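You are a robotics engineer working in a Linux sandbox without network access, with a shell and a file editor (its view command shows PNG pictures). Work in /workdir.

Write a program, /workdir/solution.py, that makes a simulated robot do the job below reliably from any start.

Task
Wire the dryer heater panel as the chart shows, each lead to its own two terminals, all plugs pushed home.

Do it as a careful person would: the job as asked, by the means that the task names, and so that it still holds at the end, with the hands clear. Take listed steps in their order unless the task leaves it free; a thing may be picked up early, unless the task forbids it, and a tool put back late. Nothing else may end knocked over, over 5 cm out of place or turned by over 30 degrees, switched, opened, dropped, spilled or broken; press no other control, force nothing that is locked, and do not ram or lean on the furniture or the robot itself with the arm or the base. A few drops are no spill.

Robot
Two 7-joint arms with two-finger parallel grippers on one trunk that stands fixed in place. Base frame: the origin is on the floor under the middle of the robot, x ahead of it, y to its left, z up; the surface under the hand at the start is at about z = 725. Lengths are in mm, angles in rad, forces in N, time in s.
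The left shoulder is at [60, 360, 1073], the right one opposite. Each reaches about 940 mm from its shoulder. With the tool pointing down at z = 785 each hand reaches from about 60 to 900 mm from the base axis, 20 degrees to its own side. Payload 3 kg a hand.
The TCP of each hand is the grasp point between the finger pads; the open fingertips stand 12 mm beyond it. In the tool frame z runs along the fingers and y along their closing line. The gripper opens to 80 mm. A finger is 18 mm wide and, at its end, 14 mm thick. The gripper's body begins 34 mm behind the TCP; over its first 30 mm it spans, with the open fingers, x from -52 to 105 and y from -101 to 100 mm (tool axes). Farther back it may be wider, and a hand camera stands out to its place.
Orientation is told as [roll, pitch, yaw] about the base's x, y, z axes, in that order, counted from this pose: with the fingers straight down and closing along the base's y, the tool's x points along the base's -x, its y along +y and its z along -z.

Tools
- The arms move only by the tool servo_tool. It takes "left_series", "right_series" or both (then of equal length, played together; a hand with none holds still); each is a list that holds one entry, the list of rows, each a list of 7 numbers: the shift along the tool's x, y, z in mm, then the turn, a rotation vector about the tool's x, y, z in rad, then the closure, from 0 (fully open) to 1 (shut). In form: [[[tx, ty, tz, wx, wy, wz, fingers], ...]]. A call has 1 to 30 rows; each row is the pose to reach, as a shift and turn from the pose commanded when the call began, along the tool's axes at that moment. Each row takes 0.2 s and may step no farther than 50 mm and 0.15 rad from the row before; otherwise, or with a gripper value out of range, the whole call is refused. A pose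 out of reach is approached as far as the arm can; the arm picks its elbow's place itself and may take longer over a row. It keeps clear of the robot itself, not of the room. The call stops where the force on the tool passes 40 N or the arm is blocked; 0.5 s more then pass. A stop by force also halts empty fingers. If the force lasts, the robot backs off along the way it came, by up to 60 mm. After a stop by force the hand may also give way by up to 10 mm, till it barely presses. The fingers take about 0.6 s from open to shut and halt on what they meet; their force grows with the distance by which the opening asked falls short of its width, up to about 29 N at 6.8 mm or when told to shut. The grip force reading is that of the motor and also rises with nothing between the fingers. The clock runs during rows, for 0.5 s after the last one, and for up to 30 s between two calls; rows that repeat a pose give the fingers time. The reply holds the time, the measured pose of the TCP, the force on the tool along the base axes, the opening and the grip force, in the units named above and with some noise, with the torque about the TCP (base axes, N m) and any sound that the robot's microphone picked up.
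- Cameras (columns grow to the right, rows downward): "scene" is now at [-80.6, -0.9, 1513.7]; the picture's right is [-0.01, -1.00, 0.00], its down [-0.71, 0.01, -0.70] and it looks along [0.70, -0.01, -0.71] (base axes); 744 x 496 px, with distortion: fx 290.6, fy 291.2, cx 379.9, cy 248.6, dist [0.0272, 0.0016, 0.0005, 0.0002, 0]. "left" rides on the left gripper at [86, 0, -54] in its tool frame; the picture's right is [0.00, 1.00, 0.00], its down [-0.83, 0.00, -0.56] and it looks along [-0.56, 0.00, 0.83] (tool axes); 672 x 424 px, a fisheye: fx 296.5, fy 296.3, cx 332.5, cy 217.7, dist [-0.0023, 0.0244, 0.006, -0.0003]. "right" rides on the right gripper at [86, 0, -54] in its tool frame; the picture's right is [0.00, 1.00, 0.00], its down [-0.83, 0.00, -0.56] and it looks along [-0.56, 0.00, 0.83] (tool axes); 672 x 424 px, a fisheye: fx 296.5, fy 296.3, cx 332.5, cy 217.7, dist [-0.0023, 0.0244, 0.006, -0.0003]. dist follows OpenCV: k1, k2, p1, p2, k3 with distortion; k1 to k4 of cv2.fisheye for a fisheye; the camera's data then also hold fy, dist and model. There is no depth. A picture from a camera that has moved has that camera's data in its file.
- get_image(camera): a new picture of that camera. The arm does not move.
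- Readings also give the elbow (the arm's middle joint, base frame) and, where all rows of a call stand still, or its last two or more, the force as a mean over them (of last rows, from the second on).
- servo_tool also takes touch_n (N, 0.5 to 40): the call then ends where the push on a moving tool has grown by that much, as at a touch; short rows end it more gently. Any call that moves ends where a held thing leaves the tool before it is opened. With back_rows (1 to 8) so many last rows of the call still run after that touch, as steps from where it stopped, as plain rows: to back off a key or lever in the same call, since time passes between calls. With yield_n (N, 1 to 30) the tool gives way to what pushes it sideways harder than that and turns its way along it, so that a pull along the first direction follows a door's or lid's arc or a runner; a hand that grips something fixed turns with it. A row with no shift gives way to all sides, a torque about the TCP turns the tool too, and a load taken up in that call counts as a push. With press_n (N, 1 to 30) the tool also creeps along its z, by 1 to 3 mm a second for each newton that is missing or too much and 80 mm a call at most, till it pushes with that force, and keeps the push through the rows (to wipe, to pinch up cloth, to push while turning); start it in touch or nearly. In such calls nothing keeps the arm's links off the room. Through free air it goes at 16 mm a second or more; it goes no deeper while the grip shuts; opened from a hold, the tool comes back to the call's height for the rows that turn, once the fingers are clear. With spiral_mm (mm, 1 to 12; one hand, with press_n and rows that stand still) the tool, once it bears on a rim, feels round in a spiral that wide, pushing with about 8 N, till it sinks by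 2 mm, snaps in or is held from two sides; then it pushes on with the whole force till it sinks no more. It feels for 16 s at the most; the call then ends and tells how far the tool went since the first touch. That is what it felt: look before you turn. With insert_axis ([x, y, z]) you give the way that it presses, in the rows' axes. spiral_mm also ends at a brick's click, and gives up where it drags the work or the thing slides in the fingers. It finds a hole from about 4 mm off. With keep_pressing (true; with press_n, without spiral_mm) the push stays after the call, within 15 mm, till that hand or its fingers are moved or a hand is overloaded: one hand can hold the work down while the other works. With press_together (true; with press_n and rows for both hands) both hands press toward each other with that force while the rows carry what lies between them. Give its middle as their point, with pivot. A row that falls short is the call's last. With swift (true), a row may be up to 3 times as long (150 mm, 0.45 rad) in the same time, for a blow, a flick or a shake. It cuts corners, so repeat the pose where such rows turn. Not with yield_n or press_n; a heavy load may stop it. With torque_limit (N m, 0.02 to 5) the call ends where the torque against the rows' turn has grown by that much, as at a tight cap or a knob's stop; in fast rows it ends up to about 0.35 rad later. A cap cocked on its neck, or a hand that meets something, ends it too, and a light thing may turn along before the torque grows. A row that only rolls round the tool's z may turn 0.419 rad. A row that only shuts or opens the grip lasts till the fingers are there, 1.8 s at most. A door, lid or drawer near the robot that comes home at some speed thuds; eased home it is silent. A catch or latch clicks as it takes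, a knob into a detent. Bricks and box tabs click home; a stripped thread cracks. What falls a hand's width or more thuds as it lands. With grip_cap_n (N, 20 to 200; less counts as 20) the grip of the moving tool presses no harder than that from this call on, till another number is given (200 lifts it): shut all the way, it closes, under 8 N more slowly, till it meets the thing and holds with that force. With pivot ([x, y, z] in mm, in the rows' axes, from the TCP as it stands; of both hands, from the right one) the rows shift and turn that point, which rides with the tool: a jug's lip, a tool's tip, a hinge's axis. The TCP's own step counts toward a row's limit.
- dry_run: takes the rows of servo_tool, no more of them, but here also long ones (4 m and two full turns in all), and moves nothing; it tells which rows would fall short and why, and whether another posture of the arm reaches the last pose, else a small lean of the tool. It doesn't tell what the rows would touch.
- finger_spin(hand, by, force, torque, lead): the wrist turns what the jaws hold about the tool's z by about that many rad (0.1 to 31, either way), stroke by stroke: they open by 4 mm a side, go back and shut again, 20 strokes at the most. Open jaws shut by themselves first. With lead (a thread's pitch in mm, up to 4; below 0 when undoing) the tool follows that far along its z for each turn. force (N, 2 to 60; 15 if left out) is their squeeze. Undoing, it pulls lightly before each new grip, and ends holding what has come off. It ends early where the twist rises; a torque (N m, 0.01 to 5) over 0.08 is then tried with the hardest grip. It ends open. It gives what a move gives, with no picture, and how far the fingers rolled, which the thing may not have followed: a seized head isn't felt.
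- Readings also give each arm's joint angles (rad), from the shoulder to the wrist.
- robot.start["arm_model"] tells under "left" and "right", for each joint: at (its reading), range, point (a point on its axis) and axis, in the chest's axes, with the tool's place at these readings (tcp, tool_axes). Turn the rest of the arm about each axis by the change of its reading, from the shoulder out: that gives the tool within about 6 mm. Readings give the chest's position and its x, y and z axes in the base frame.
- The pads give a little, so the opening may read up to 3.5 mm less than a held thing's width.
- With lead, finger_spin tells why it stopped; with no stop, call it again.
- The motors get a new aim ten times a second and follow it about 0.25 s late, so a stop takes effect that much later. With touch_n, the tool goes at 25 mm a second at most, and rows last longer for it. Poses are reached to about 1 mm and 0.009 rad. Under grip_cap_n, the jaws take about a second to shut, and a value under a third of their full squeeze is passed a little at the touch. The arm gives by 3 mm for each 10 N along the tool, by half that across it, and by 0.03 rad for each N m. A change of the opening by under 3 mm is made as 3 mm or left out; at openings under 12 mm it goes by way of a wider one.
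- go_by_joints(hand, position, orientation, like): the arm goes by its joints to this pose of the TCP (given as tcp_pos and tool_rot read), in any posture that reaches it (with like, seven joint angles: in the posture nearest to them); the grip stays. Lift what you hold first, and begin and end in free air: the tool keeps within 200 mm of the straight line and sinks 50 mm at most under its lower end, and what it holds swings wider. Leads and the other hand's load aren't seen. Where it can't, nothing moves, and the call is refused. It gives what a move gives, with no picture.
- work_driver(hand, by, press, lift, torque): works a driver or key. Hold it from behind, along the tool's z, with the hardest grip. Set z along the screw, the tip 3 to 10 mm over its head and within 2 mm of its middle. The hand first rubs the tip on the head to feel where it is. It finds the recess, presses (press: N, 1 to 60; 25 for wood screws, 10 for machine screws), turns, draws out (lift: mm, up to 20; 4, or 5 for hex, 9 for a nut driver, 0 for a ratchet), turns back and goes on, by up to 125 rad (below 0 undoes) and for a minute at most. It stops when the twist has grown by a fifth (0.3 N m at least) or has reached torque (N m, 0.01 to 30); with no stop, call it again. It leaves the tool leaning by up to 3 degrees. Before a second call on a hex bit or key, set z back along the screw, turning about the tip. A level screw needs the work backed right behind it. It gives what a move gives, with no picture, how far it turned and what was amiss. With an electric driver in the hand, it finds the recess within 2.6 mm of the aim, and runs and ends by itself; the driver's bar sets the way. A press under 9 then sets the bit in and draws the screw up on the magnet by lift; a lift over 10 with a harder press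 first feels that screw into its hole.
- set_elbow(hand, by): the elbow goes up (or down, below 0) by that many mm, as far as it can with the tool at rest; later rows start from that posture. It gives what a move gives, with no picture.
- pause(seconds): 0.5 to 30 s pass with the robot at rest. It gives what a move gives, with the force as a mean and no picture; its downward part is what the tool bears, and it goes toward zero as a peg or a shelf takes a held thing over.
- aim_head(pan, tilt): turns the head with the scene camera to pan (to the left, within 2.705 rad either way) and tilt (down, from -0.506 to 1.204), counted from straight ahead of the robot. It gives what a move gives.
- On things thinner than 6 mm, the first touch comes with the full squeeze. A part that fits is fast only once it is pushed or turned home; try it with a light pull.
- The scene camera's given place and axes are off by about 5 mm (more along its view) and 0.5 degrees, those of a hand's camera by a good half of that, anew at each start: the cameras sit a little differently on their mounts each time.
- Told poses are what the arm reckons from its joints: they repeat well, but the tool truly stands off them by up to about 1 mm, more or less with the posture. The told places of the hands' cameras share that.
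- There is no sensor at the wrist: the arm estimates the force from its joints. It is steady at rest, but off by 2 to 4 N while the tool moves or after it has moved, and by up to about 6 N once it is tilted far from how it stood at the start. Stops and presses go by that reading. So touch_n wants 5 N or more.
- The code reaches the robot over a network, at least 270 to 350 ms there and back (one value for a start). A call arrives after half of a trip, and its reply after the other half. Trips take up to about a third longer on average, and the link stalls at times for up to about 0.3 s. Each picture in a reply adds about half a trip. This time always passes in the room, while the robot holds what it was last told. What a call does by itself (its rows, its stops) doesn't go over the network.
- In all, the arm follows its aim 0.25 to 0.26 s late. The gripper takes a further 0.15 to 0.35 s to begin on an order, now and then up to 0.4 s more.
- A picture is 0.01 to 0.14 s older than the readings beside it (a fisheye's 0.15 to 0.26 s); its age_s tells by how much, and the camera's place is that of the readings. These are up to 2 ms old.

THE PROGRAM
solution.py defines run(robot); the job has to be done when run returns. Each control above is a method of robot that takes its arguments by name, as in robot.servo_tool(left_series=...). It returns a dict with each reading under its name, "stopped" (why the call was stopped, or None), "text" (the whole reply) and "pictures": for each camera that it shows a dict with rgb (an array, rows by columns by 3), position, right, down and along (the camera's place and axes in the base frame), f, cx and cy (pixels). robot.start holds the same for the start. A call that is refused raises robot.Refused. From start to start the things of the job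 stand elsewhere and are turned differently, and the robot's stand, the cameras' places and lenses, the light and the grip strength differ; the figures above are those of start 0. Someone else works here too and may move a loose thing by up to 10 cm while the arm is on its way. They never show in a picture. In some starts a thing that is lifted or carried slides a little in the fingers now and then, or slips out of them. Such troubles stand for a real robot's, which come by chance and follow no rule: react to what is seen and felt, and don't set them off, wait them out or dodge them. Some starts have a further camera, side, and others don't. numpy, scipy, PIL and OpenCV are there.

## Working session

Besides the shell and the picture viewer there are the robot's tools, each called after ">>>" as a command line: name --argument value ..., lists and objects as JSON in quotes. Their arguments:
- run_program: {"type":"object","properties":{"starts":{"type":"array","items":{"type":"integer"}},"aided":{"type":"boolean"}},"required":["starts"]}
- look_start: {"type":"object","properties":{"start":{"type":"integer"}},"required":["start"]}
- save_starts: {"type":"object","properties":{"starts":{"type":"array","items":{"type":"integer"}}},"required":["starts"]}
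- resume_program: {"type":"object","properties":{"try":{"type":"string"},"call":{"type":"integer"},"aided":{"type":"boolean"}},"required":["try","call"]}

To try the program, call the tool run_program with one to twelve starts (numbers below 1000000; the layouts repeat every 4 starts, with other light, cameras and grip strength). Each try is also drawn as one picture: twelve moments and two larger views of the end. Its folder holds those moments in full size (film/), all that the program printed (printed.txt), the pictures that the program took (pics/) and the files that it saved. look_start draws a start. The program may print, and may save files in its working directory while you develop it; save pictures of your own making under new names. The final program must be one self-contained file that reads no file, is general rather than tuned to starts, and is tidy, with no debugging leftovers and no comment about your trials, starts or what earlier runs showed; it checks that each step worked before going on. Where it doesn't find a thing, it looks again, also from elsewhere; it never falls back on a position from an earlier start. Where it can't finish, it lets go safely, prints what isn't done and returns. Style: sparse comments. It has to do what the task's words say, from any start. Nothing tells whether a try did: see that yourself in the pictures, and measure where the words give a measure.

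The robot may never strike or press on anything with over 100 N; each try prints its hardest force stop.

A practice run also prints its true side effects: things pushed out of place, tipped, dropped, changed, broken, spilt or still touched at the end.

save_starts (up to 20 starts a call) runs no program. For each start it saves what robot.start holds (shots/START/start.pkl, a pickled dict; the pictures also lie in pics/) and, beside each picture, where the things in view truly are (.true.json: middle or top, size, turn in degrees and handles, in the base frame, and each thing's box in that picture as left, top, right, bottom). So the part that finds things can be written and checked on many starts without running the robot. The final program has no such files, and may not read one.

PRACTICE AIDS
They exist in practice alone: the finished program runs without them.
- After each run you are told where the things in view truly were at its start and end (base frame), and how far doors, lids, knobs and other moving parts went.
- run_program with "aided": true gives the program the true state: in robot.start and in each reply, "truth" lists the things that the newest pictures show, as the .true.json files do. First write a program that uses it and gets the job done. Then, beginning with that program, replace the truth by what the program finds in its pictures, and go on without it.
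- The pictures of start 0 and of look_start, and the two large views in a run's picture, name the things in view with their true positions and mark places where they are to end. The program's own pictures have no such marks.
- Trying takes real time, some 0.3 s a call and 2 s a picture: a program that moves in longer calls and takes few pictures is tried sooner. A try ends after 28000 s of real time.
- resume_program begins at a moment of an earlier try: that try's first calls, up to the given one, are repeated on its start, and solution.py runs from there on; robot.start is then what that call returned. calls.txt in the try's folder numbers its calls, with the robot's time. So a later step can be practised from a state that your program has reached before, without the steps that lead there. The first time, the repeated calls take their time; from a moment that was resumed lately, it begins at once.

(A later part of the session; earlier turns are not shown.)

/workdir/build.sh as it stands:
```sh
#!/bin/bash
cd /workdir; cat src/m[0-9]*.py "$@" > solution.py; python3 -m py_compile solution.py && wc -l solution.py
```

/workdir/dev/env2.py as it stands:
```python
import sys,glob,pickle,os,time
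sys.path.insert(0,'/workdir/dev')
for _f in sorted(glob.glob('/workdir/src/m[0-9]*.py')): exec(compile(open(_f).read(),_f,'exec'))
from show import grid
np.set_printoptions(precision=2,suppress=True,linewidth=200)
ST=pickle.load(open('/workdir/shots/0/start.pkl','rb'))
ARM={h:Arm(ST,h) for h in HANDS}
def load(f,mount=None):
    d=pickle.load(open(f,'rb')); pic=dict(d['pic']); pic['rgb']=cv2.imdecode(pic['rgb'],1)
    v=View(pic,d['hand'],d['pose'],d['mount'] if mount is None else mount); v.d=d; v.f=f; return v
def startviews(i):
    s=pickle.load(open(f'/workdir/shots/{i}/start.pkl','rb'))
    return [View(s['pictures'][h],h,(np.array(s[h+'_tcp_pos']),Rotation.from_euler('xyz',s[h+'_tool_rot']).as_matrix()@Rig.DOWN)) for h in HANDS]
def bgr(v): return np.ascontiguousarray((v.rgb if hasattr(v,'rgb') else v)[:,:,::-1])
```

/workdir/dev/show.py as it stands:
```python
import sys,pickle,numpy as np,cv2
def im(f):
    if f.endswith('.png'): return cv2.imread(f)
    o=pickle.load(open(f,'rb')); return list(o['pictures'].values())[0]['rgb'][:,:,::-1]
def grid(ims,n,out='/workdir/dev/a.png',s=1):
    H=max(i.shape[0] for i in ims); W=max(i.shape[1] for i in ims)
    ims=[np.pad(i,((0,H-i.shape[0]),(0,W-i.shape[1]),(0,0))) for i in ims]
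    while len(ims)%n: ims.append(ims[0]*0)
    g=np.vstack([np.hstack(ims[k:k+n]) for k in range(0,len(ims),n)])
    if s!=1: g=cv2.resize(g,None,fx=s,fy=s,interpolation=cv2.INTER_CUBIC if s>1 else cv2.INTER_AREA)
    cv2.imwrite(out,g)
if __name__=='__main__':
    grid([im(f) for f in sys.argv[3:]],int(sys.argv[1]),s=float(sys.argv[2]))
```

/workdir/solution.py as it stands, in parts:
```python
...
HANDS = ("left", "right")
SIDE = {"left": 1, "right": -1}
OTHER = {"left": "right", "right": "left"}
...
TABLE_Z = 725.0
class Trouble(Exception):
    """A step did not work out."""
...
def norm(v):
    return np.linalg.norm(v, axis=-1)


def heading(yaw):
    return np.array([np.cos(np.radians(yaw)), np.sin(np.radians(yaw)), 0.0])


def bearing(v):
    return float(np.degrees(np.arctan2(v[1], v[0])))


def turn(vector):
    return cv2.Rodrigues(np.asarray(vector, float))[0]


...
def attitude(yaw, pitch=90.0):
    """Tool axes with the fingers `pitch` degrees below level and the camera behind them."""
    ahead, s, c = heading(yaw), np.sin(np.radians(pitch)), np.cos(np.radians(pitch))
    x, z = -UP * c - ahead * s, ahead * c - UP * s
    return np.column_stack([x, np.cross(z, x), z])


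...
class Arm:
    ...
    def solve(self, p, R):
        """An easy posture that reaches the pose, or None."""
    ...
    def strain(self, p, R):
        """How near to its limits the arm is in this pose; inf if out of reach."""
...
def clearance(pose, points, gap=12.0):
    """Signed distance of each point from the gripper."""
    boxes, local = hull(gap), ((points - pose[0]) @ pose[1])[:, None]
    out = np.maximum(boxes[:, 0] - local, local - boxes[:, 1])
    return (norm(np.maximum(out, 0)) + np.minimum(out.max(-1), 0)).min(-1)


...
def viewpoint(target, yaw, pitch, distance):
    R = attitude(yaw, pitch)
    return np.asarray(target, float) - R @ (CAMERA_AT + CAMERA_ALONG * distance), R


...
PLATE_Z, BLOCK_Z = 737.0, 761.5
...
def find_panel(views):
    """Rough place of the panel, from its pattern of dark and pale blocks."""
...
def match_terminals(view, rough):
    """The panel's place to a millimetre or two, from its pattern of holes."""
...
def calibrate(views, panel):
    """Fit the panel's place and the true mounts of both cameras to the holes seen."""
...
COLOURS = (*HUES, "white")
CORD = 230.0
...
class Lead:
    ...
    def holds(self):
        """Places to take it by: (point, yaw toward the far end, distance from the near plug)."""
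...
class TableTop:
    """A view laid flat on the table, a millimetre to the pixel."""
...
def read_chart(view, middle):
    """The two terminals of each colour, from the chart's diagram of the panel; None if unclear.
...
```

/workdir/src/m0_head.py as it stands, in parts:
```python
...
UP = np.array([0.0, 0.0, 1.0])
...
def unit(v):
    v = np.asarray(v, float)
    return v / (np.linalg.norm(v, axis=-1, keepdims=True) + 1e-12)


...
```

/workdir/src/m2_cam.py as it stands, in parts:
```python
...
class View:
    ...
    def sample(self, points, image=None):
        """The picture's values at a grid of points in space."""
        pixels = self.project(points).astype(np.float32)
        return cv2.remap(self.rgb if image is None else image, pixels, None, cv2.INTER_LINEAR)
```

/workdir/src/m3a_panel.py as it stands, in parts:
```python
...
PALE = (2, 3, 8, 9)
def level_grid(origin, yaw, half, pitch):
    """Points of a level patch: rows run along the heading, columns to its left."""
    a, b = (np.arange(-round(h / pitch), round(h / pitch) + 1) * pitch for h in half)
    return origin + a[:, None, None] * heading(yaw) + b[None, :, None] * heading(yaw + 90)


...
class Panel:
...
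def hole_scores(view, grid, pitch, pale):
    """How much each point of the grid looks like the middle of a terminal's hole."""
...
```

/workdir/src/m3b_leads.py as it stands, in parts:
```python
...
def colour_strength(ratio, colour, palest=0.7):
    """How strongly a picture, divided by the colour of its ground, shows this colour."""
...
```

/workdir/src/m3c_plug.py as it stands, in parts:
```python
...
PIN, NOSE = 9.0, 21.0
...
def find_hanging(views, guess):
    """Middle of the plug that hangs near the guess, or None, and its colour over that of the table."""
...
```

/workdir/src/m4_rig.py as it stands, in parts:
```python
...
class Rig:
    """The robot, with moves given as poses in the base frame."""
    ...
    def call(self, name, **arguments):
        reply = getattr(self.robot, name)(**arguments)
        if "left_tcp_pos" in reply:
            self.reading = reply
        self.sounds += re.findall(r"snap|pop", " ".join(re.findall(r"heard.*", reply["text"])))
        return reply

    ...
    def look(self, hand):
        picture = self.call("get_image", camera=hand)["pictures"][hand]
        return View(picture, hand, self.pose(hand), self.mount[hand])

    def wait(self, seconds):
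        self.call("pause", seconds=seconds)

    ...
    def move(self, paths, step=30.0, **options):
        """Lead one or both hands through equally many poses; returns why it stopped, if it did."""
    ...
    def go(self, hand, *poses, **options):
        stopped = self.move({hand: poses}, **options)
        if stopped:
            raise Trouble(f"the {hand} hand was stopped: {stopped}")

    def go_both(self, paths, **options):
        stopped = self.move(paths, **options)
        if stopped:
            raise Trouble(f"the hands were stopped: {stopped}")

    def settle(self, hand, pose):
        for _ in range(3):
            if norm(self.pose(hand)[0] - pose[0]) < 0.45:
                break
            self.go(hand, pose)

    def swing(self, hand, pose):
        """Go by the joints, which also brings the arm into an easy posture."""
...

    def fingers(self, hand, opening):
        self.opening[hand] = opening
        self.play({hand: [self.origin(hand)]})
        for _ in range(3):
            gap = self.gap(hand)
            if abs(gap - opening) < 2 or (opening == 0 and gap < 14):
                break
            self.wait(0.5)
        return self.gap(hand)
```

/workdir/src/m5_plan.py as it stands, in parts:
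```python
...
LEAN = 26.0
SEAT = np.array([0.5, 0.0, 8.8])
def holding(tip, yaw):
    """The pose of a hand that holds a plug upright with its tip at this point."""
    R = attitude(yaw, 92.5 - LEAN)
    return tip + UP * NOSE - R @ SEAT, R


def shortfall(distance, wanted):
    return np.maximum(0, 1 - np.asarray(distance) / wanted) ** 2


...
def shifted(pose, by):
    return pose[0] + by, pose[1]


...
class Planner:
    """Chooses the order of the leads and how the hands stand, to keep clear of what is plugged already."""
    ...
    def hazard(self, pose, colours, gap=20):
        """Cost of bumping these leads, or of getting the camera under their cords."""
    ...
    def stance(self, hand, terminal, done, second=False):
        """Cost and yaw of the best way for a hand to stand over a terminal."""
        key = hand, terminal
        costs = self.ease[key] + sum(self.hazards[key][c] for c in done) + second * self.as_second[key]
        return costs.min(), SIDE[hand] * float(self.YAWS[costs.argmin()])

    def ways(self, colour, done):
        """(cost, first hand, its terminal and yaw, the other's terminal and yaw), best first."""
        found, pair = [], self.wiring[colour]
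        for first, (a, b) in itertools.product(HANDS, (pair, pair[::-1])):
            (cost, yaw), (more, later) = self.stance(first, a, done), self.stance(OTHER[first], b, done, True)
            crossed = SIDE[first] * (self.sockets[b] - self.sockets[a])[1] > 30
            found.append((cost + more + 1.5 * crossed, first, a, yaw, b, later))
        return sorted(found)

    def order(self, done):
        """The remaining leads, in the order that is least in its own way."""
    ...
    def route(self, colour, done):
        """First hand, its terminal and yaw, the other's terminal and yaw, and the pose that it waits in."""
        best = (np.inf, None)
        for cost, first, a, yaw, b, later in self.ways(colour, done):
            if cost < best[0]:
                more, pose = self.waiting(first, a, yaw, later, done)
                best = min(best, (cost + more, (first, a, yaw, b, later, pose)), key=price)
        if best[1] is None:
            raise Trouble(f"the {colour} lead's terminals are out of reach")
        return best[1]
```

View /workdir/dev/a.png

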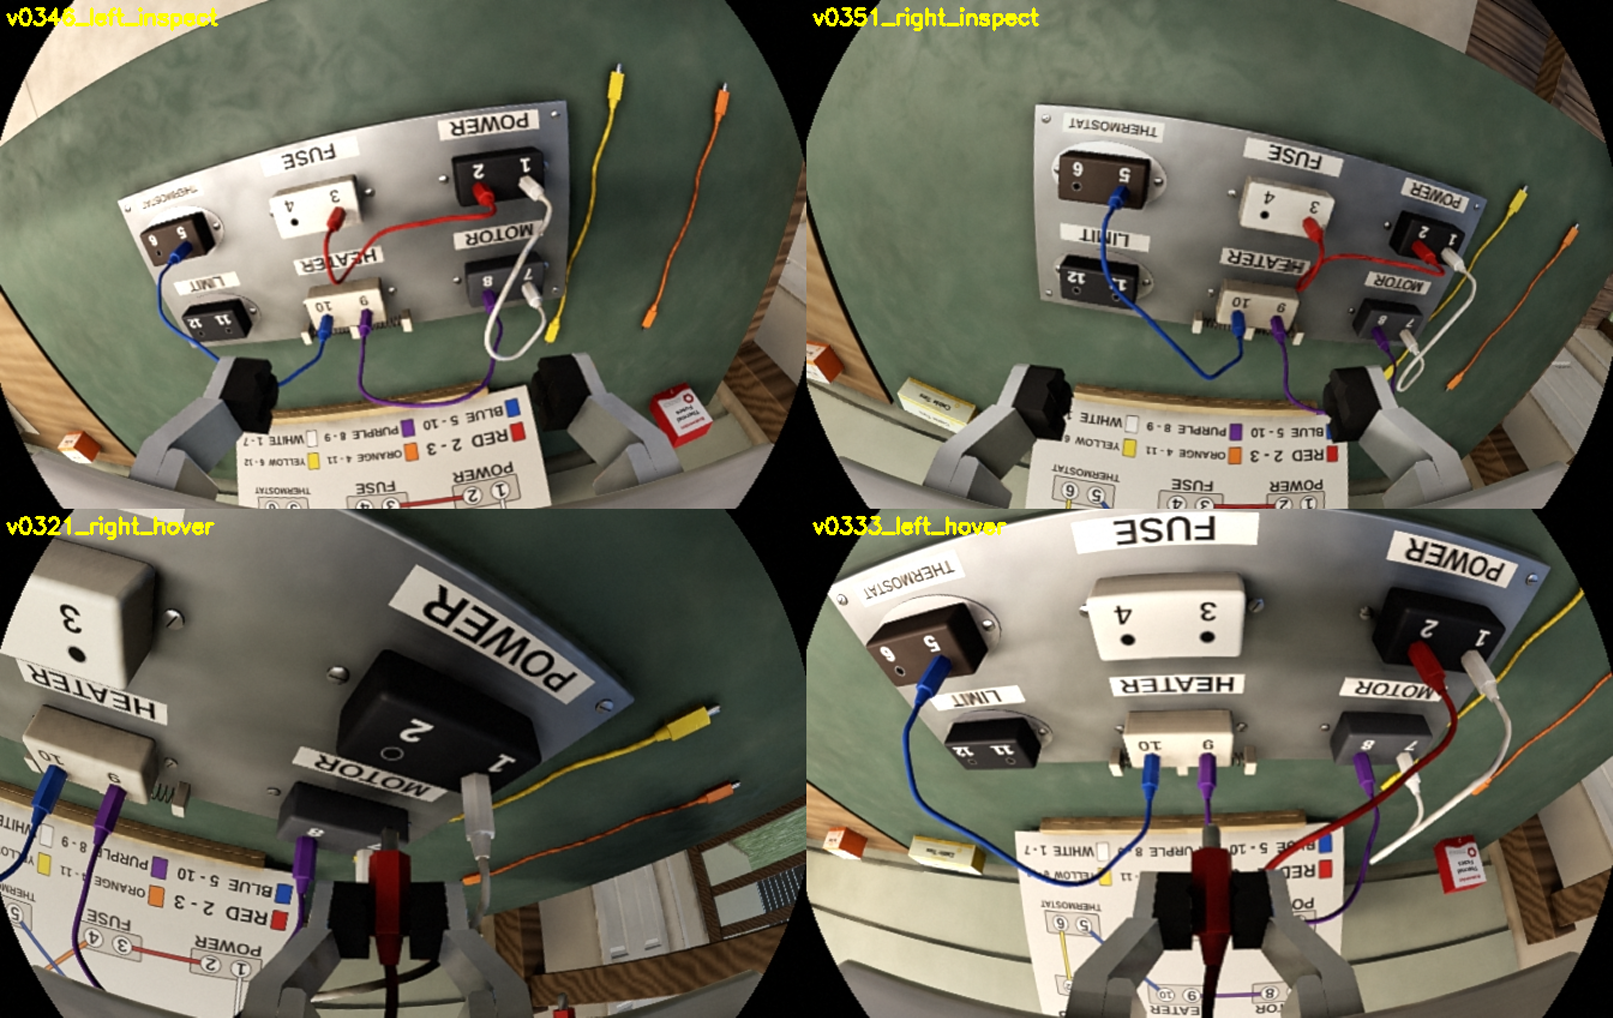

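```bash
cd /workdir; cat > dev/t10.py <<'E'
exec(open('/workdir/dev/env2.py').read())
W={'red': (1, 2), 'orange': (3, 10), 'yellow': (5, 11), 'blue': (4, 9), 'purple': (7, 8), 'white': (0, 6)}
C={t:c for c,p in W.items() for t in p}
P=Panel([740.9,29.5,761.],0)
for f in sorted(glob.glob('runs/022_start3/*inspect*'))[-4:]:
    v=load(f); print(f)
    ground=np.median(v.sample(level_grid(P.centre+[-150,0,-36],0,(20,200),4)).reshape(-1,3),0)+2
    holes=[];st=[]
    for i,s in enumerate(P.sockets):
        g=level_grid(s,0,(8.5,8.5),0.25); holes.append(hole_scores(v,g,0.25,i in PALE)[28:-28,28:-28].max())
        across=unit(np.cross(UP,s-v.p))
        body=s+np.arange(2,20,2.)[:,None,None]*UP+np.array([-2,0,2])[None,:,None]*across
        r=(v.sample(body)+2.)/ground
        st.append(np.median(colour_strength(r,C[i])))
    print(' hole',np.array(holes)); print(' col ',np.array(st), ground)
E
python3 dev/t10.py
```

```text
runs/022_start3/v0262_left_inspect.pkl
 hole [ 0.33  0.91  0.95  0.96 -0.09  0.54  0.34  0.16  0.43  0.48  0.82  0.69]
 col  [0.81 0.   0.   0.   0.58 0.   0.65 0.72 0.67 0.83 0.   0.  ] [109. 117.  98.]
runs/022_start3/v0267_right_inspect.pkl
 hole [ 0.27  0.89  0.94  0.94  0.06  0.85  0.31 -0.07  0.47  0.43  0.63  0.88]
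 col  [0.89 0.   0.   0.   1.03 0.   0.7  0.7  0.65 0.98 0.   0.  ] [81. 92. 77.]
runs/022_start3/v0346_left_inspect.pkl
 hole [ 0.33  0.33  0.38  0.96 -0.17  0.59  0.36  0.14  0.44  0.47  0.8   0.7 ]
 col  [0.81 1.45 0.96 0.   0.56 0.   0.65 0.67 0.64 0.84 0.   0.  ] [110. 119.  99.]
runs/022_start3/v0351_right_inspect.pkl
 hole [ 0.26  0.29  0.46  0.94 -0.01  0.84  0.31 -0.13  0.48  0.44  0.71  0.89]
 col  [0.84 1.38 1.63 0.   0.81 0.   0.64 0.67 0.69 1.   0.   0.  ] [81. 91. 76.]
```

```bash
cd /workdir; cp src/m6_job.py dev/m6_old.py; python3 - <<'E'
s=open('src/m3c_plug.py').read()
s=s.rstrip('\n')+'''


def colour_of(tints):
    """The colour that all views agree on, or None."""
    named = {max(COLOURS, key=lambda c: colour_strength(tint, c)) if np.ptp(tint) > 0.4 * tint.max() else None
             for tint in tints}
    return named.pop() if len(named) == 1 else None


def seated(views, panel, terminal, colour):
    """Whether a plug of this colour stands in the terminal and hides its hole."""
    socket, holes, bodies = panel.sockets[terminal], [], []
    for view in views:
        table = view.sample(level_grid(panel.centre + panel.R @ [-150, 0, -36], panel.yaw, (20, 200), 4))
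        ground = np.median(table.reshape(-1, 3), 0) + 2
        across = np.outer([-2, 0, 2], unit(np.cross(UP, socket - view.p)))
        body = view.sample(socket + np.arange(2, 20, 2)[:, None, None] * UP + across) + 2.0
        bodies.append(np.median(colour_strength(body / ground, colour)))
        scores = hole_scores(view, level_grid(socket, 0, (8.5, 8.5), 0.25), 0.25, terminal in PALE)
        holes.append(scores[28:-28, 28:-28].max())
    seated.info = holes, bodies
    return max(bodies) > 0.25 and max(holes) < 0.72


'''
open('src/m3c_plug.py','w').write(s)

s=open('src/m4_rig.py').read()
s=s.replace('''    def fingers(self, hand, opening):''','''    def lower_elbow(self, hand, height):
        excess = self.reading[hand + "_elbow"][2] - height
        if excess > 8:
            self.call("set_elbow", hand=hand, by=-excess)

    def fingers(self, hand, opening):''')
open('src/m4_rig.py','w').write(s)
E
cat > src/m6_job.py <<'E'
# ---------------------------------------------------------------------- job

class Job:
    def __init__(self, robot):
        self.rig = Rig(robot)
        self.troubles = (Trouble, robot.Refused)
        self.panel = self.planner = None
        self.wiring = {}
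        self.plugged = set()
        self.hang = {}  # for each hand that holds the lead: how far ahead and below its free end hangs
        self.upright = set()  # the hands that hold a plug ready for plugging in

    def done(self):
        return [colour for colour, pair in self.wiring.items() if self.plugged.issuperset(pair)]

    def check_grips(self):
        """Bring up to date what the hands hold; returns whether all is as it was."""
        before = len(self.hang), len(self.upright)
        for hand in list(self.hang):
            if self.rig.gap(hand) < 0.9:
                self.release(hand, 22)
            elif self.rig.gap(hand) < 8.5 and hand in self.upright:
                self.upright.discard(hand)
        return before == (len(self.hang), len(self.upright))

    def release(self, hand, opening):
        self.hang.pop(hand, None)
        self.upright.discard(hand)
        self.rig.fingers(hand, opening)

    # ---- places

    def stage(self):
        """Where plugs change hands: over the bare table in front of the panel."""
        return np.r_[(self.panel.centre - self.panel.R[:, 0] * 172)[:2], TABLE_Z + 70]

    def station(self, hand, back, up, facing, pitch):
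        """A pose on the hand's own side of the stage, facing it."""
        yaw = -facing * SIDE[hand]
        return self.stage() - heading(yaw) * back + UP * up, attitude(yaw, pitch)

    def perch(self, hand):
        """The pose in which the free end of the hand's lead hangs at the stage."""
        return self.station(hand, *self.hang[hand], 90, 90)

    def rest(self, hand):
        return np.array([520.0, SIDE[hand] * 380, 1000]), attitude(-25 * SIDE[hand], 85)

    def park(self, hand):
        """Take an empty hand up, back and out of the other's way."""
        rig = self.rig
        p, R = rig.pose(hand)
        if norm(p - self.rest(hand)[0]) > 10:
            if p[2] < 940:
                rig.go(hand, (p - R[:, 2] * 45, R), (np.r_[(p - R[:, 2] * 45)[:2], 950], R), step=12)
            rig.go(hand, self.rest(hand))
            rig.swing(hand, self.rest(hand))

    # ---- looking

    def survey(self):
        """Find the panel, and calibrate both cameras on its terminals."""
        rig = self.rig
        views = [rig.look(h) for h in HANDS]
        rough = find_panel(views)
        for hand in HANDS:
            rig.swing(hand, self.rest(hand))
        for hand in HANDS:
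            if rough is None:
                rig.swing(hand, viewpoint([740, 60 * SIDE[hand], BLOCK_Z], -15 * SIDE[hand], 100, 400))
                rough = find_panel([rig.look(hand)])
                rig.swing(hand, self.rest(hand))
        if rough is None:
            raise Trouble("the panel was not found")
        views = []
        for hand in HANDS:
            side = SIDE[hand]
            for aim, yaw, pitch, distance in (([0, 0], -20, 90, 280), ([0, 50], -75, 65, 220),
                                              ([0, 50], 20, 95, 220), ([-30, 70], -40, 110, 190)):
                target = rough.centre + [aim[0], aim[1] * side, 0]
                pose = viewpoint(target, yaw * side, pitch, distance)
                if rig.arms[hand].solve(*pose) is not None:
                    rig.swing(hand, pose)
                    views.append(rig.look(hand))
            rig.swing(hand, self.rest(hand))
        panel = next(filter(None, (match_terminals(view, rough) for view in views)), None)
        if panel is None:
            raise Trouble("the panel's terminals were not found")
        self.panel, rig.mount = calibrate(views, panel)

    def study_chart(self):
        """Read the chart until two pictures of it agree."""
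        rig, readings = self.rig, []
        middle = self.panel.centre + self.panel.R @ [280, 0, 90]
        for views in (((0, 20, 52, 350), (0, -20, 50, 320)), ((20, 60, 58, 400), (-10, 120, 52, 350))):
            for hand in HANDS:
                for yaw, aside, pitch, distance in views:
                    target = middle + [0, aside * SIDE[hand], 10]
                    pose = viewpoint(target, -yaw * SIDE[hand], pitch, distance)
                    if not self.wiring and rig.arms[hand].solve(*pose) is not None:
                        rig.swing(hand, pose)
                        reading = read_chart(rig.look(hand), middle)
                        self.wiring = reading if reading in readings else {}
                        readings += [reading] if reading else []
                self.park(hand)
        if not self.wiring:
            raise Trouble("the chart could not be read")
        self.planner = Planner(rig.arms, self.panel, self.wiring)

    def inspect(self):
        """Look at the panel from both sides, and strike off the plugs that are not in their terminals."""
        rig, views = self.rig, []
        for hand in HANDS:
            rig.fingers(hand, 80)
            rig.swing(hand, viewpoint(self.panel.centre + [0, 60 * SIDE[hand], 0], -10 * SIDE[hand], 95, 320))
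            views.append(rig.look(hand))
            self.park(hand)
        self.plugged = {terminal for colour, pair in self.wiring.items() for terminal in pair
                        if terminal in self.plugged and seated(views, self.panel, terminal, colour)}

    # ---- lifting a lead from the table

    def best_hold(self, hand, top, lead):
        """(pose, opening, distance from the plug) of the best way to take a lead, or None."""
        clutter, best = top.clutter(lead), (12, None)
        clutter = np.c_[clutter, np.full(len(clutter), TABLE_Z + 3)]
        for point, yaw, inward in lead.holds():
            pose, opening = (np.r_[point, TABLE_Z + 13], attitude(yaw)), 18 if inward else 26
            cost = (inward > 0) + inward / 60 + abs(yaw) / 180 + self.rig.arms[hand].strain(*pose)
            tips = pose[0] + np.array([[x, y * (opening / 2 + 14), 0] for x in (-9, 9) for y in (-1, 1)]) @ pose[1].T
            cost += 12 * shortfall(self.panel.distance(tips).min(), 5)
            cost += 4 * min(1.5, shortfall(clearance(pose, clutter, opening).min(initial=99), 5))
            cost += 0.3 * self.planner.hazard(pose, self.done(), opening)
            best = min(best, (cost, (pose, opening, inward)), key=price)
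        return best[1]

    def find_lead(self, colour):
        """The hand that is to lift this lead, and its hold."""
        rig = self.rig
        for ahead, aside, yaw, pitch in ((-15, 320, -5, 105), (-150, 90, -60, 105), (60, 400, 25, 110),
                                         (170, 120, -30, 100)):
            for hand in HANDS:
                middle = self.panel.centre + [ahead, SIDE[hand] * aside, TABLE_Z - BLOCK_Z]
                pose = viewpoint(middle, yaw * SIDE[hand], pitch, 320)
                if rig.arms[hand].solve(*pose) is None:
                    continue
                rig.fingers(hand, 80)
                rig.swing(hand, pose)
                top = TableTop(rig.look(hand), self.panel, middle, (250, 260))
                lead = top.lead(colour)
                hold = lead and self.best_hold(hand, top, lead)
                if hold:
                    return hand, hold
                rig.swing(hand, self.rest(hand))
        raise Trouble(f"the {colour} lead was not found")

    def lift(self, colour):
        """Take a lead from the table by one end."""
        rig = self.rig
        hand, hold = self.find_lead(colour)
        rig.swing(hand, shifted(hold[0], UP * 200))
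        for _ in range(4):
            pose = hold[0]
            rig.go(hand, shifted(pose, UP * 150))
            top = TableTop(rig.look(hand), self.panel, pose[0] + heading(bearing(-pose[1][:, 0])) * 40, (160, 160))
            lead = top.lead(colour, 70)
            hold = lead and self.best_hold(hand, top, lead)
            if not hold:
                raise Trouble(f"the {colour} lead is no longer where it was")
            if norm(hold[0][0] - pose[0]) < 25:
                break
        pose, rig.opening[hand], inward = hold
        rig.go(hand, shifted(pose, UP * 150), shifted(pose, UP * 20), step=20)
        if rig.move({hand: [shifted(pose, UP * (-3 if inward else 1.7))]}, step=0.8 if inward else 1.5, touch_n=12):
            rig.go(hand, shifted(rig.pose(hand), UP * 0.3))
        if rig.pose(hand)[0][2] > pose[0][2] + 5:
            raise Trouble(f"a finger met something above the {colour} lead")
        if not inward:
            rig.fingers(hand, 15)
        gap = rig.fingers(hand, 0)
        if not (0.9 < gap < 4.5 if inward else 8.5 < gap < 13.5):
            self.release(hand, 26)
            raise Trouble(f"the fingers missed the {colour} lead")
        self.hang[hand] = 58, max(CORD + 24 - inward, 195) if inward else CORD + 4

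    def raise_to_stage(self, hand):
        rig, place = self.rig, self.perch(hand)
        p, R = rig.pose(hand)
        if norm(p[:2] - self.stage()[:2]) > 90:
            height = 1030 if p[2] < 760 else 1090
            rig.go(hand, (np.r_[p[:2], height], R), (np.r_[place[0][0], p[1], height], R), step=18)
        rig.go(hand, place, step=18)

    def lay_down(self, hand):
        """Lay the hanging lead on the table, along the front of the panel."""
        self.raise_to_stage(hand)
        self.rig.go(hand, self.station(hand, 58, 200, 90, 115), self.station(hand, 90, 120, 90, 115),
                    self.station(hand, 230, -45, 90, 100), step=12)
        self.release(hand, 30)
        self.park(hand)

    # ---- taking the hanging plug

    def locate(self, hand):
        """Middle and colour of the hanging plug, from two pictures of this hand and one of the other."""
        rig = self.rig
        rig.opening[hand] = 80
        if norm(rig.pose(hand)[0] - self.stage()) > 200:
            rig.swing(hand, self.station(hand, 190, 140, 85, 80))
        for up in (70, 90, 60):
            watch, views = self.station(hand, 90, up, 85, 80), []
            for aside in (30, -30):
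                rig.go(hand, shifted(watch, watch[1][:, 1] * aside * SIDE[hand]), step=20)
                rig.wait(1 if views else 2.5)
                views.append(rig.look(hand))
            middle, tints = find_hanging([*views, rig.look(OTHER[hand])], self.stage())
            if not self.check_grips():
                raise Trouble("the lead slipped out")
            if middle is not None:
                return middle, colour_of(tints)
        return None, None

    def take(self, hand, colour):
        """Grip the hanging plug pin down; the hand leans and keeps to one side so that it spares the cord."""
        rig, yaw = self.rig, -85 * SIDE[hand]
        ahead, left = heading(yaw), heading(yaw + 90)
        middle, seen = self.locate(hand)
        if middle is None or seen not in (colour, None):
            self.park(hand)
            self.lay_down(OTHER[hand])
            raise Trouble(f"no {colour} plug hung where it should")
        R = turn(ahead * np.radians(10) * SIDE[hand]) @ attitude(yaw, 90 - LEAN)
        goal = (middle - R @ SEAT - left * 11 * SIDE[hand] - ahead * 0.8, R)
        rig.opening[hand] = 64
        rig.go(hand, shifted(goal, -ahead * 60))
        if hand == "left":
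            rig.lower_elbow(hand, 1260)  # turns the bulge of this forearm away from the other hand
        rig.go(hand, goal, step=8)
        rig.settle(hand, goal)
        if not 8.5 < rig.fingers(hand, 0) < 13:
            self.release(hand, 64)
            rig.go(hand, shifted(goal, -ahead * 60), step=15)
            raise Trouble("the fingers missed the hanging plug")
        self.hang[hand] = 46, 195
        self.upright.add(hand)

    def carry(self, paths):
        """Move both hands with the lead between them, stopping if the cord comes taut."""
        self.rig.go_both(paths, step=15, touch_n=14)
        if not self.check_grips():
            raise Trouble("a plug slipped")

    def level(self):
        """Bring both hands level at the stage; a hand that is low draws aside, so that the cord comes off its body."""
        rig = self.rig
        low, high = sorted(HANDS, key=lambda hand: rig.pose(hand)[0][2])
        if max(norm(rig.pose(hand)[0][:2] - self.stage()[:2]) for hand in HANDS) > 100:
            rise = 930 - rig.pose(low)[0][2]
            self.carry({hand: [shifted(rig.pose(hand), UP * max(rise, 0)), self.station(hand, 78, 170, 80, 66)]
                        for hand in HANDS})
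        elif rig.pose(high)[0][2] > rig.pose(low)[0][2] + 140:
            self.carry({low: [shifted(rig.pose(low), self.panel.R @ [-25, 65 * SIDE[low], 25])],
                        high: [self.station(high, 65, 165, 90, 80)]})
        self.carry({hand: [self.station(hand, 80, 120, 85, 66)] for hand in HANDS})

    def hand_over(self, keeper):
        """One hand rises; the other sinks and lets its end hang."""
        other = OTHER[keeper]
        self.level()
        self.carry({keeper: [self.station(keeper, 50, 190, 90, 66)], other: [self.station(other, 55, 45, 85, 70)]})
        self.release(other, 80)
        self.rig.go_both({keeper: [self.perch(keeper)], other: [self.station(other, 90, 60, 85, 80)]}, step=10)

    # ---- plugging in

    def push_in(self, hand, terminal, yaw):
        """Push the held plug home, feeling for the hole nearby if it is missed."""
        rig, socket = self.rig, self.panel.sockets[terminal]
        for ahead, left in ((0, 0), (3.5, 0), (-3.5, 0), (0, 3), (0, -3), (7, 0), (-7, 0)):
            if not self.check_grips():
                raise Trouble("a plug slipped")
            level = holding(socket + heading(yaw) * ahead + heading(yaw + 90) * left, yaw)
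            rig.go(hand, shifted(level, UP * 8), step=10)
            rig.settle(hand, shifted(level, UP * 8))
            heard = len(rig.sounds)
            for force, depth in ((25, 28), (34, 38)):
                rig.move({hand: [shifted(level, -UP * depth)]}, step=1.25, touch_n=force)
                if "snap" in rig.sounds[heard:]:
                    self.plugged.add(terminal)
                    return
                if rig.pose(hand)[0][2] > level[0][2] - 4:
                    break
            rig.go(hand, (np.r_[rig.pose(hand)[0][:2], level[0][2] + 8], level[1]), step=5)
        self.upright.discard(hand)
        raise Trouble(f"the plug did not go into terminal {terminal + 1}")

    def let_go(self, hand):
        self.rig.go(hand, self.rig.pose(hand), step=4)
        self.release(hand, 22)
        self.park(hand)

    def plug_first(self, colour):
        """Carry both plugs from the stage to the panel, and push one in."""
        first, terminal, yaw, waiting = self.planner.route(colour, self.done())
        over = [holding(self.panel.sockets[terminal] + UP * height, yaw) for height in (150, 30)]
        self.level()
        self.carry({first: [self.station(first, 78, 170, 80, 66), *over],
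                    OTHER[first]: [self.station(OTHER[first], 78, 170, 80, 66), shifted(waiting, UP * 60), waiting]})
        self.push_in(first, terminal, yaw)
        self.let_go(first)

    def plug_second(self, hand, terminal, mate):
        sockets = self.panel.sockets
        yaw = self.planner.stance(hand, terminal, self.done(), True)[1]
        height = np.clip(np.sqrt(max(165 ** 2 - norm(sockets[terminal] - sockets[mate]) ** 2, 0)) - PIN, 40, 95)
        self.rig.go(hand, holding(sockets[terminal] + UP * height, yaw), step=12)
        self.push_in(hand, terminal, yaw)
        self.let_go(hand)

    def unplug(self, terminal):
        """Pull a plug out again, so that its lead can be taken afresh."""
        rig, socket, done = self.rig, self.panel.sockets[terminal], self.done()
        hand = min(set(HANDS) - set(self.hang), key=lambda hand: self.planner.stance(hand, terminal, done))
        yaw = self.planner.stance(hand, terminal, done)[1]
        for other in self.hang:
            rig.go(other, shifted(rig.pose(other), UP * 50), self.planner.waiting(hand, terminal, yaw, 0, done)[1],
                   step=12)
        grip = holding(socket - UP * PIN, yaw)
        behind = shifted(grip, -heading(yaw) * 22)
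        rig.opening[hand] = 24
        rig.go(hand, shifted(behind, UP * 170))
        rig.go(hand, behind, grip, step=5, touch_n=12)
        self.plugged.discard(terminal)
        if not 8.5 < rig.fingers(hand, 0) < 13:
            self.release(hand, 24)
            raise Trouble(f"there is no plug in terminal {terminal + 1}")
        self.hang[hand] = 46, 195
        self.upright.add(hand)
        rig.go(hand, shifted(grip, UP * 30), step=3)

    # ---- the whole job

    def advance(self, colour):
        """Do the next step for this lead, whatever state it is in."""
        self.check_grips()
        held, pair = list(self.hang), self.wiring[colour]
        home = [terminal for terminal in pair if terminal in self.plugged]
        if home and self.upright:
            self.plug_second(held[0], sum(pair) - home[0], home[0])
        elif home:
            self.unplug(home[0])
        elif not held:
            self.lift(colour)
        elif len(held) == 1:
            self.raise_to_stage(held[0])
            self.take(OTHER[held[0]], colour)
        elif len(self.upright) < 2:
            self.hand_over(max(held, key=lambda hand: hand in self.upright))
        else:
            self.plug_first(colour)

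    def clear_hands(self):
        """Park the hands that hold nothing."""
        self.check_grips()
        for hand in sorted(set(HANDS) - set(self.hang), key=lambda hand: -self.rig.pose(hand)[0][2]):
            self.release(hand, max(self.rig.opening[hand], 22))
            self.park(hand)

    def attempt(self, step, *arguments):
        try:
            step(*arguments)
            return True
        except self.troubles as trouble:
            print("Setback:", trouble)
            return False

    def connect(self, colour):
        setbacks = 0
        while colour not in self.done() and setbacks < 8:
            if not self.attempt(self.advance, colour):
                setbacks += 1
                self.attempt(self.clear_hands)
        self.put_away()

    def put_away(self):
        """Lay down what is still held, and park both hands."""
        self.attempt(self.clear_hands)
        if len(self.hang) == 2:
            self.attempt(self.hand_over, "right")
            self.attempt(self.clear_hands)
        for hand in list(self.hang):
            if not self.attempt(self.lay_down, hand):
                self.release(hand, 30)
        self.attempt(self.clear_hands)

    def work(self):
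        for step in (self.survey, self.study_chart):
            if not any(self.attempt(step) for _ in range(3)):
                print("Not done: no lead is wired.")
                return
        for _ in range(3):
            for colour in self.planner.order(self.done()):
                self.connect(colour)
                self.attempt(self.inspect)
        missing = [colour for colour in self.wiring if colour not in self.done()]
        print(f"Not done: the {', '.join(missing)} lead." if missing else "All leads are plugged in as the chart shows.")


def run(robot):
    Job(robot).work()
E
python3 - <<'E'
s=open('/workdir/src/m5_plan.py').read()
s=s.replace('''"""First hand, its terminal and yaw, the other's terminal and yaw, and the pose that it waits in."""''','''"""The hand that goes first, its terminal and yaw, and the pose that the other waits in."""''')
s=s.replace("(first, a, yaw, b, later, pose)","(first, a, yaw, pose)")
s=s.replace("for cost, first, a, yaw, b, later in self.ways","for cost, first, a, yaw, later in self.ways")
s=s.replace("first, a, yaw, b, later))","first, a, yaw, later))")
s=s.replace("(cost, first hand, its terminal and yaw, the other's terminal and yaw), best first.","(cost, first hand, its terminal and yaw, the other's yaw), best first.")
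open('/workdir/src/m5_plan.py','w').write(s)
E
cat > dev/x4.py <<'E'
# logging against the truth; the truth steers nothing
def _wrap(cls,name,before=None,after=None):
    f=getattr(cls,name)
    def g(self,*a,**k):
        if before: before(self,*a,**k)
        r=f(self,*a,**k)
        if after: after(self,r,*a,**k)
        return r
    setattr(cls,name,g)
def _plugs(rig,colour): return [t for t in (rig.truth or []) if t['name']==colour+' plug']
def _held(job,hand,tag):
    rig=job.rig; rig.look(hand,tag); p,R=rig.pose(hand); T=_plugs(rig,rig.note)
    if T:
        t=min(T,key=lambda t:norm(t['centre']-p)); m=R.T@(t['centre']-p); d=m-SEAT
        print('  ',tag,hand,'ahead %.1f left %.1f down %.1f'%(-.9*d[0]+.44*d[2],d[1],.44*d[0]+.9*d[2]),'tilt',t.get('tilt'),'gap',rig.gap(hand))
def _start(job,colour):
    job.rig.note=colour; print('=====',colour,job.rig.n,job.rig.reading['t'])
_wrap(Job,'connect',_start)
_co=colour_of
def colour_of(tints):
    r=_co(tints); colour_of.info=(r,np.round(np.array(tints)*10).astype(int).tolist()); return r
def _located(job,r,hand):
    T=_plugs(job.rig,job.rig.note); t=min(T,key=lambda t:t['centre'][2]) if T else None
    if r[0] is None: print('NOHANG',job.rig.n,t and (t['centre'],t['tilt']),find_hanging.info[:2]); return
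    print('   hang',job.rig.n,hand,r[0]-job.stage(),'err',t and r[0]-t['centre'],'tilt',t and t.get('tilt'),np.round(find_hanging.info[0]*100),*colour_of.info)
_wrap(Job,'locate',None,_located)
_wrap(Job,'take',None,lambda j,r,h,c:_held(j,h,'taken'))
def _hover(j,h,t,y): _held(j,h,'hover'); j.n0=j.rig.n
_wrap(Job,'push_in',_hover,lambda j,r,h,t,y:print('   in' if j.rig.n-j.n0<6 else 'SLOW in',j.rig.n,t+1,h,y,'depth',holding(j.panel.sockets[t],y)[0]-j.rig.pose(h)[0],'calls',j.rig.n-j.n0))
_wrap(Job,'lift',None,lambda j,r,c:[print('   lifted',j.rig.n,h,j.rig.pose(h)[0],j.rig.gap(h),j.hang[h]) for h in j.hang])
_wrap(Job,'study_chart',None,lambda j,r:print('  ',j.panel.centre,j.wiring,j.rig.n))
_se=seated; _S=[]
def seated(views,panel,t,c):
    r=_se(views,panel,t,c); _S.append('%d:%.0f/%.0f%s'%(t+1,100*max(seated.info[0]),100*max(seated.info[1]),'' if r else ' OUT')); return r
def _insp(j,r):
    print('OUT' if 'OUT' in str(_S) else '   seated',' '.join(_S)); _S.clear()
_wrap(Job,'inspect',None,_insp)
def _attempt(self,step,*a):
    import traceback
    try: step(*a); return True
    except self.troubles as e:
        print('Setback',self.rig.n,getattr(self.rig,'note',''),'<'.join(f.name for f in traceback.extract_tb(e.__traceback__)[::-1] if f.name not in('g','_attempt','advance')),str(e)[:130])
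        for h in HANDS: self.rig.look(h,'setback')
        self.nset=getattr(self,'nset',0)+1
        if self.nset>=14: raise RuntimeError('too many')
        return False
Job.attempt=_attempt
_run=run
def run(robot):
    import traceback,builtins,io
    log=open('log.txt','w'); real=builtins.print; keep=[]
    def quiet(*a,**k):
        s=io.StringIO(); real(*a,file=s); log.write(s.getvalue()); log.flush(); keep.append(s.getvalue().rstrip())
    globals()['print']=quiet
    try: _run(robot)
    except Exception as e:
        quiet('EXC',' < '.join('%s:%d'%(f.name,f.lineno) for f in traceback.extract_tb(e.__traceback__)[::-1] if f.name!='g'),repr(e)[:300])
    real('\n'.join(l[:160] for l in keep if not l.startswith(('   ','====')))[-700:])
E
./build.sh src/dbg.py dev/x4.py; python3 -m pyflakes solution.py 2>/dev/null | head
```

```text
1321 solution.py
```

```bash
cd /workdir; python3 - <<'E'
s=open('src/m6_job.py').read()
s=s.replace('''                    self.plugged.add(terminal)
                    return
''','''                    self.plugged.add(terminal)
                    rig.move({hand: [rig.pose(hand)]}, step=4)
                    self.release(hand, 22)
                    return
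''')
s=s.replace('''    def let_go(self, hand):
        self.rig.go(hand, self.rig.pose(hand), step=4)
        self.release(hand, 22)
        self.park(hand)

''','')
s=s.replace("self.let_go(first)","self.park(first)").replace("self.let_go(hand)","self.park(hand)")
s=s.replace('"""Push the held plug home, feeling for the hole nearby if it is missed."""','"""Push the held plug in till it snaps and let it go; feel for the hole nearby if it is missed."""')
open('src/m6_job.py','w').write(s)
s=open('dev/x4.py').read()
s=s.replace("j.rig.n-j.n0<6","j.rig.n-j.n0<8")
open('dev/x4.py','w').write(s)
E
./build.sh src/dbg.py dev/x4.py
```

```text
1318 solution.py
```

>>> run_program --starts '[20,21,22,23]' --aided true

```text
start 20: the program ran to its end; ended at 1808 s after 815 calls; force stops 8, the hardest at 43 N; side effects: heater blue lead a on the floor; heater blue lead b on the floor; heater white lead b is still touched; picture: runs/027_start20/film.png
truly, at the start (base frame, mm): red lead middle [766.0, -244.0, 728.0]; red plug middle [640.0, -283.0, 730.0], turned -173.0 degrees; red plug middle [882.0, -177.0, 730.0], turned -150.0 degrees; orange lead middle [742.0, 393.0, 728.0]; orange plug middle [609.0, 413.0, 730.0], turned 178.0 degrees; orange plug middle [875.0, 374.0, 730.0], turned 164.0 degrees; yellow lead middle [787.0, 302.0, 728.0]; yellow plug middle [652.0, 296.0, 730.0], turned -171.0 degrees; yellow plug middle [921.0, 309.0, 730.0], turned 176.0 degrees; blue lead middle [694.0, 272.0, 728.0]; blue plug middle [559.0, 267.0, 730.0], turned -170.0 degrees; blue plug middle [828.0, 278.0, 730.0], turned 177.0 degrees; purple lead middle [790.0, -241.0, 729.0]; purple plug middle [658.0, -212.0, 730.0], turned 160.0 degrees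; purple plug middle [923.0, -261.0, 730.0], turned -174.0 degrees; white lead middle [792.0, -363.0, 728.0]
truly, at the end (base frame, mm): red lead middle [765.0, -242.0, 728.0]; red plug middle [639.0, -283.0, 730.0], turned -170.0 degrees; red plug middle [883.0, -177.0, 730.0], turned -154.0 degrees; orange lead middle [742.0, 393.0, 728.0]; orange plug middle [609.0, 413.0, 730.0], turned 178.0 degrees; orange plug middle [875.0, 374.0, 730.0], turned 164.0 degrees; yellow lead middle [787.0, 302.0, 728.0]; yellow plug middle [652.0, 296.0, 730.0], turned -171.0 degrees; yellow plug middle [921.0, 309.0, 730.0], turned 176.0 degrees; blue lead middle [296.0, 190.0, 11.0]; blue plug middle [337.0, 143.0, 6.0], turned 141.0 degrees; blue plug middle [361.0, 249.0, 10.0], turned 73.0 degrees; purple lead middle [804.0, 94.0, 834.0]; purple plug middle [790.0, 49.0, 772.0], turned 100.0 degrees; purple plug middle [790.0, 161.0, 772.0], turned 120.0 degrees; white lead middle [570.0, 34.0, 924.0]
the fingers missed the hanging plug
Setback 351 blue take the fingers missed the hanging plug
Setback 378 blue take the fingers missed the hanging plug
Setback 406 blue take the fingers missed the hanging plug
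Setback 537 white push_in<plug_second the plug did not go into terminal 1
Setback 621 white push_in<plug_second the plug did not go into terminal 1
Setback 716 white push_in<plug_second the plug did not go into terminal 1
Setback 753 white take the fingers missed the hanging plug
Setback 783 white take the fingers missed the hanging plug
Setback 813 white take the fingers missed the hanging plug
EXC _attempt:1305 < connect:1192 < work:1215 < run:1222 < run:1315 RuntimeError('too many')

start 21: the program ran to its end; ended at 1497 s after 693 calls; force stops 1, the hardest at 40 N; side effects: none; picture: runs/027_start21/film.png
truly, at the start (base frame, mm): red lead middle [771.0, -229.0, 729.0]; red plug middle [646.0, -280.0, 730.0], turned -166.0 degrees; red plug middle [895.0, -177.0, 730.0], turned -156.0 degrees; orange lead middle [770.0, 429.0, 728.0]; orange plug middle [636.0, 444.0, 730.0], turned -180.0 degrees; orange plug middle [904.0, 416.0, 730.0], turned 167.0 degrees; yellow lead middle [689.0, 289.0, 728.0]; yellow plug middle [554.0, 296.0, 730.0], turned -177.0 degrees; yellow plug middle [823.0, 283.0, 730.0], turned 170.0 degrees; blue lead middle [754.0, 327.0, 728.0]; blue plug middle [619.0, 333.0, 730.0], turned -175.0 degrees; blue plug middle [889.0, 323.0, 730.0], turned 172.0 degrees; purple lead middle [765.0, -235.0, 728.0]; purple plug middle [632.0, -218.0, 730.0], turned -171.0 degrees; purple plug middle [898.0, -251.0, 730.0], turned 172.0 degrees; white lead middle [678.0, -359.0, 728.0]
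truly, at the end (base frame, mm): red lead middle [707.0, 89.0, 794.0]; red plug middle [690.0, 161.0, 772.0], turned 29.0 degrees; red plug middle [690.0, 49.0, 772.0], turned 171.0 degrees; orange lead middle [752.0, -30.0, 827.0]; orange plug middle [690.0, 11.0, 772.0], turned 24.0 degrees; orange plug middle [790.0, -101.0, 772.0], turned -71.0 degrees; yellow lead middle [745.0, -108.0, 825.0]; yellow plug middle [690.0, -139.0, 772.0], turned 23.0 degrees; yellow plug middle [790.0, -139.0, 773.0], turned -87.0 degrees; blue lead middle [752.0, -64.0, 820.0]; blue plug middle [690.0, -102.0, 773.0], turned -59.0 degrees; blue plug middle [790.0, 11.0, 772.0], turned -100.0 degrees; purple lead middle [807.0, 92.0, 835.0]; purple plug middle [791.0, 49.0, 773.0], turned 100.0 degrees; purple plug middle [790.0, 160.0, 772.0], turned 121.0 degrees; white lead middle [755.0, 168.0, 812.0]
Setback 50 purple locate<take the lead slipped out
SLOW in 130 9 right 70.0 depth [0.3 4.  8.1] calls 16
Setback 190 white go_both<carry<level<hand_over the hands were stopped: stopped in row 7 (right hand): the force on the tool changed by as much as was asked; th
Setback 193 white go_both<carry<level<hand_over the hands were stopped: stopped in row 1 (right hand): the force on the tool changed by as much as was asked; th
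Setback 270 white push_in<plug_second the plug did not go into terminal 1
SLOW in 335 1 right 10.0 depth [ 3.5  0.2 11.3] calls 19
All leads are plugged in as the chart shows.

start 22: the program ran to its end; ended at 1166 s after 568 calls; force stops 2, the hardest at 42 N; side effects: heater white lead a on the floor; heater white lead b on the floor; picture: runs/027_start22/film.png
truly, at the start (base frame, mm): red lead middle [756.0, -323.0, 729.0]; red plug middle [631.0, -273.0, 730.0], turned 160.0 degrees; red plug middle [883.0, -367.0, 730.0], turned 164.0 degrees; orange lead middle [797.0, 425.0, 728.0]; orange plug middle [662.0, 429.0, 730.0], turned -175.0 degrees; orange plug middle [932.0, 421.0, 730.0], turned 171.0 degrees; yellow lead middle [703.0, 267.0, 728.0]; yellow plug middle [570.0, 246.0, 730.0], turned -165.0 degrees; yellow plug middle [836.0, 288.0, 730.0], turned -178.0 degrees; blue lead middle [772.0, 308.0, 728.0]; blue plug middle [638.0, 325.0, 730.0], turned -180.0 degrees; blue plug middle [906.0, 292.0, 730.0], turned 167.0 degrees; purple lead middle [679.0, -211.0, 728.0]; purple plug middle [548.0, -180.0, 730.0], turned 173.0 degrees; purple plug middle [811.0, -241.0, 730.0], turned 160.0 degrees; white lead middle [773.0, -304.0, 728.0]
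truly, at the end (base frame, mm): red lead middle [713.0, 98.0, 832.0]; red plug middle [691.0, 49.0, 772.0], turned 7.0 degrees; red plug middle [690.0, 161.0, 772.0], turned 74.0 degrees; orange lead middle [748.0, -35.0, 833.0]; orange plug middle [690.0, 11.0, 772.0], turned 25.0 degrees; orange plug middle [790.0, -101.0, 772.0], turned -60.0 degrees; yellow lead middle [745.0, -111.0, 828.0]; yellow plug middle [690.0, -139.0, 772.0], turned 28.0 degrees; yellow plug middle [790.0, -139.0, 772.0], turned -86.0 degrees; blue lead middle [746.0, -47.0, 830.0]; blue plug middle [690.0, -101.0, 772.0], turned -44.0 degrees; purple lead middle [788.0, 103.0, 842.0]; purple plug middle [790.0, 161.0, 772.0], turned 61.0 degrees; white lead middle [362.0, 205.0, 20.0]; white plug middle [365.0, 106.0, 10.0], turned 59.0 degrees; white plug middle [425.0, 206.0, 5.0], turned 66.0 degrees
te go_both<carry<level<hand_over the hands were stopped: stopped in row 1 (right hand): the force on the tool changed by as much as was asked; th
Setback 272 white go<lay_down the right hand was stopped: stopped in row 16 (right hand): the force on the tool passed its limit at 42 N (the readings are from
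Setback 276 white go<raise_to_stage<lay_down the left hand was stopped: it fell short
Setback 281 white go<park<clear_hands the left hand was stopped: it fell short
Setback 286 white go<swing<inspect the left hand was stopped: it fell short
Setback 566 white find_lead<lift the white lead was not found
EXC _attempt:1305 < connect:1192 < work:1215 < run:1222 < run:1315 RuntimeError('too many')

start 23: the program ran to its end; ended at 2187 s after 1036 calls; force stops 2, the hardest at 42 N; side effects: none; picture: runs/027_start23/film.png
truly, at the start (base frame, mm): red lead middle [679.0, -275.0, 728.0]; red plug middle [545.0, -266.0, 730.0], turned -177.0 degrees; red plug middle [814.0, -281.0, 730.0], turned 172.0 degrees; orange lead middle [766.0, 412.0, 728.0]; orange plug middle [635.0, 443.0, 730.0], turned 173.0 degrees; orange plug middle [898.0, 383.0, 730.0], turned 160.0 degrees; yellow lead middle [751.0, 272.0, 728.0]; yellow plug middle [620.0, 303.0, 730.0], turned 173.0 degrees; yellow plug middle [882.0, 241.0, 730.0], turned 159.0 degrees; blue lead middle [695.0, 376.0, 728.0]; blue plug middle [572.0, 431.0, 730.0], turned 164.0 degrees; blue plug middle [819.0, 323.0, 730.0], turned 151.0 degrees; purple lead middle [735.0, -226.0, 728.0]; purple plug middle [601.0, -219.0, 730.0], turned -176.0 degrees; purple plug middle [870.0, -232.0, 730.0], turned 170.0 degrees; white lead middle [707.0, -358.0, 728.0]
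truly, at the end (base frame, mm): red lead middle [704.0, 101.0, 839.0]; red plug middle [690.0, 49.0, 772.0], turned 67.0 degrees; red plug middle [690.0, 161.0, 772.0], turned 101.0 degrees; orange lead middle [757.0, -28.0, 824.0]; orange plug middle [691.0, 11.0, 772.0], turned 13.0 degrees; orange plug middle [790.0, -101.0, 772.0], turned -89.0 degrees; yellow lead middle [747.0, -110.0, 827.0]; yellow plug middle [691.0, -139.0, 773.0], turned 22.0 degrees; yellow plug middle [790.0, -139.0, 772.0], turned -91.0 degrees; blue lead middle [570.0, -85.0, 736.0]; blue plug middle [567.0, -198.0, 734.0], turned -83.0 degrees; blue plug middle [606.0, -51.0, 734.0], turned 54.0 degrees; purple lead middle [793.0, 99.0, 842.0]; purple plug middle [790.0, 49.0, 772.0], turned 74.0 degrees; purple plug middle [790.0, 160.0, 772.0], turned 62.0 degrees; white lead middle [753.0, 170.0, 820.0]
0.5, 0.1, 0.3], dtype=float32), array([0.5, 0.2, 0.3], dtype=float32))
Setback 889 blue take no blue plug hung where it should
NOHANG 931 ([599.0, 23.0, 868.0], 44) (array([0.5, 0.1, 0.5], dtype=float32), array([0.5, 0.2, 0.5], dtype=float32))
Setback 941 blue take no blue plug hung where it should
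NOHANG 983 ([597.0, 23.0, 876.0], 44) (array([0.5, 0.2, 0.1], dtype=float32), array([0.5, 0.2, 0.3], dtype=float32))
Setback 993 blue take no blue plug hung where it should
Setback 1012 blue go<lift the right hand was stopped: it fell short
Setback 1034 blue go<lift the right hand was stopped: it fell short
EXC _attempt:1305 < connect:1192 < work:1215 < run:1222 < run:1315 RuntimeError('too many')
```

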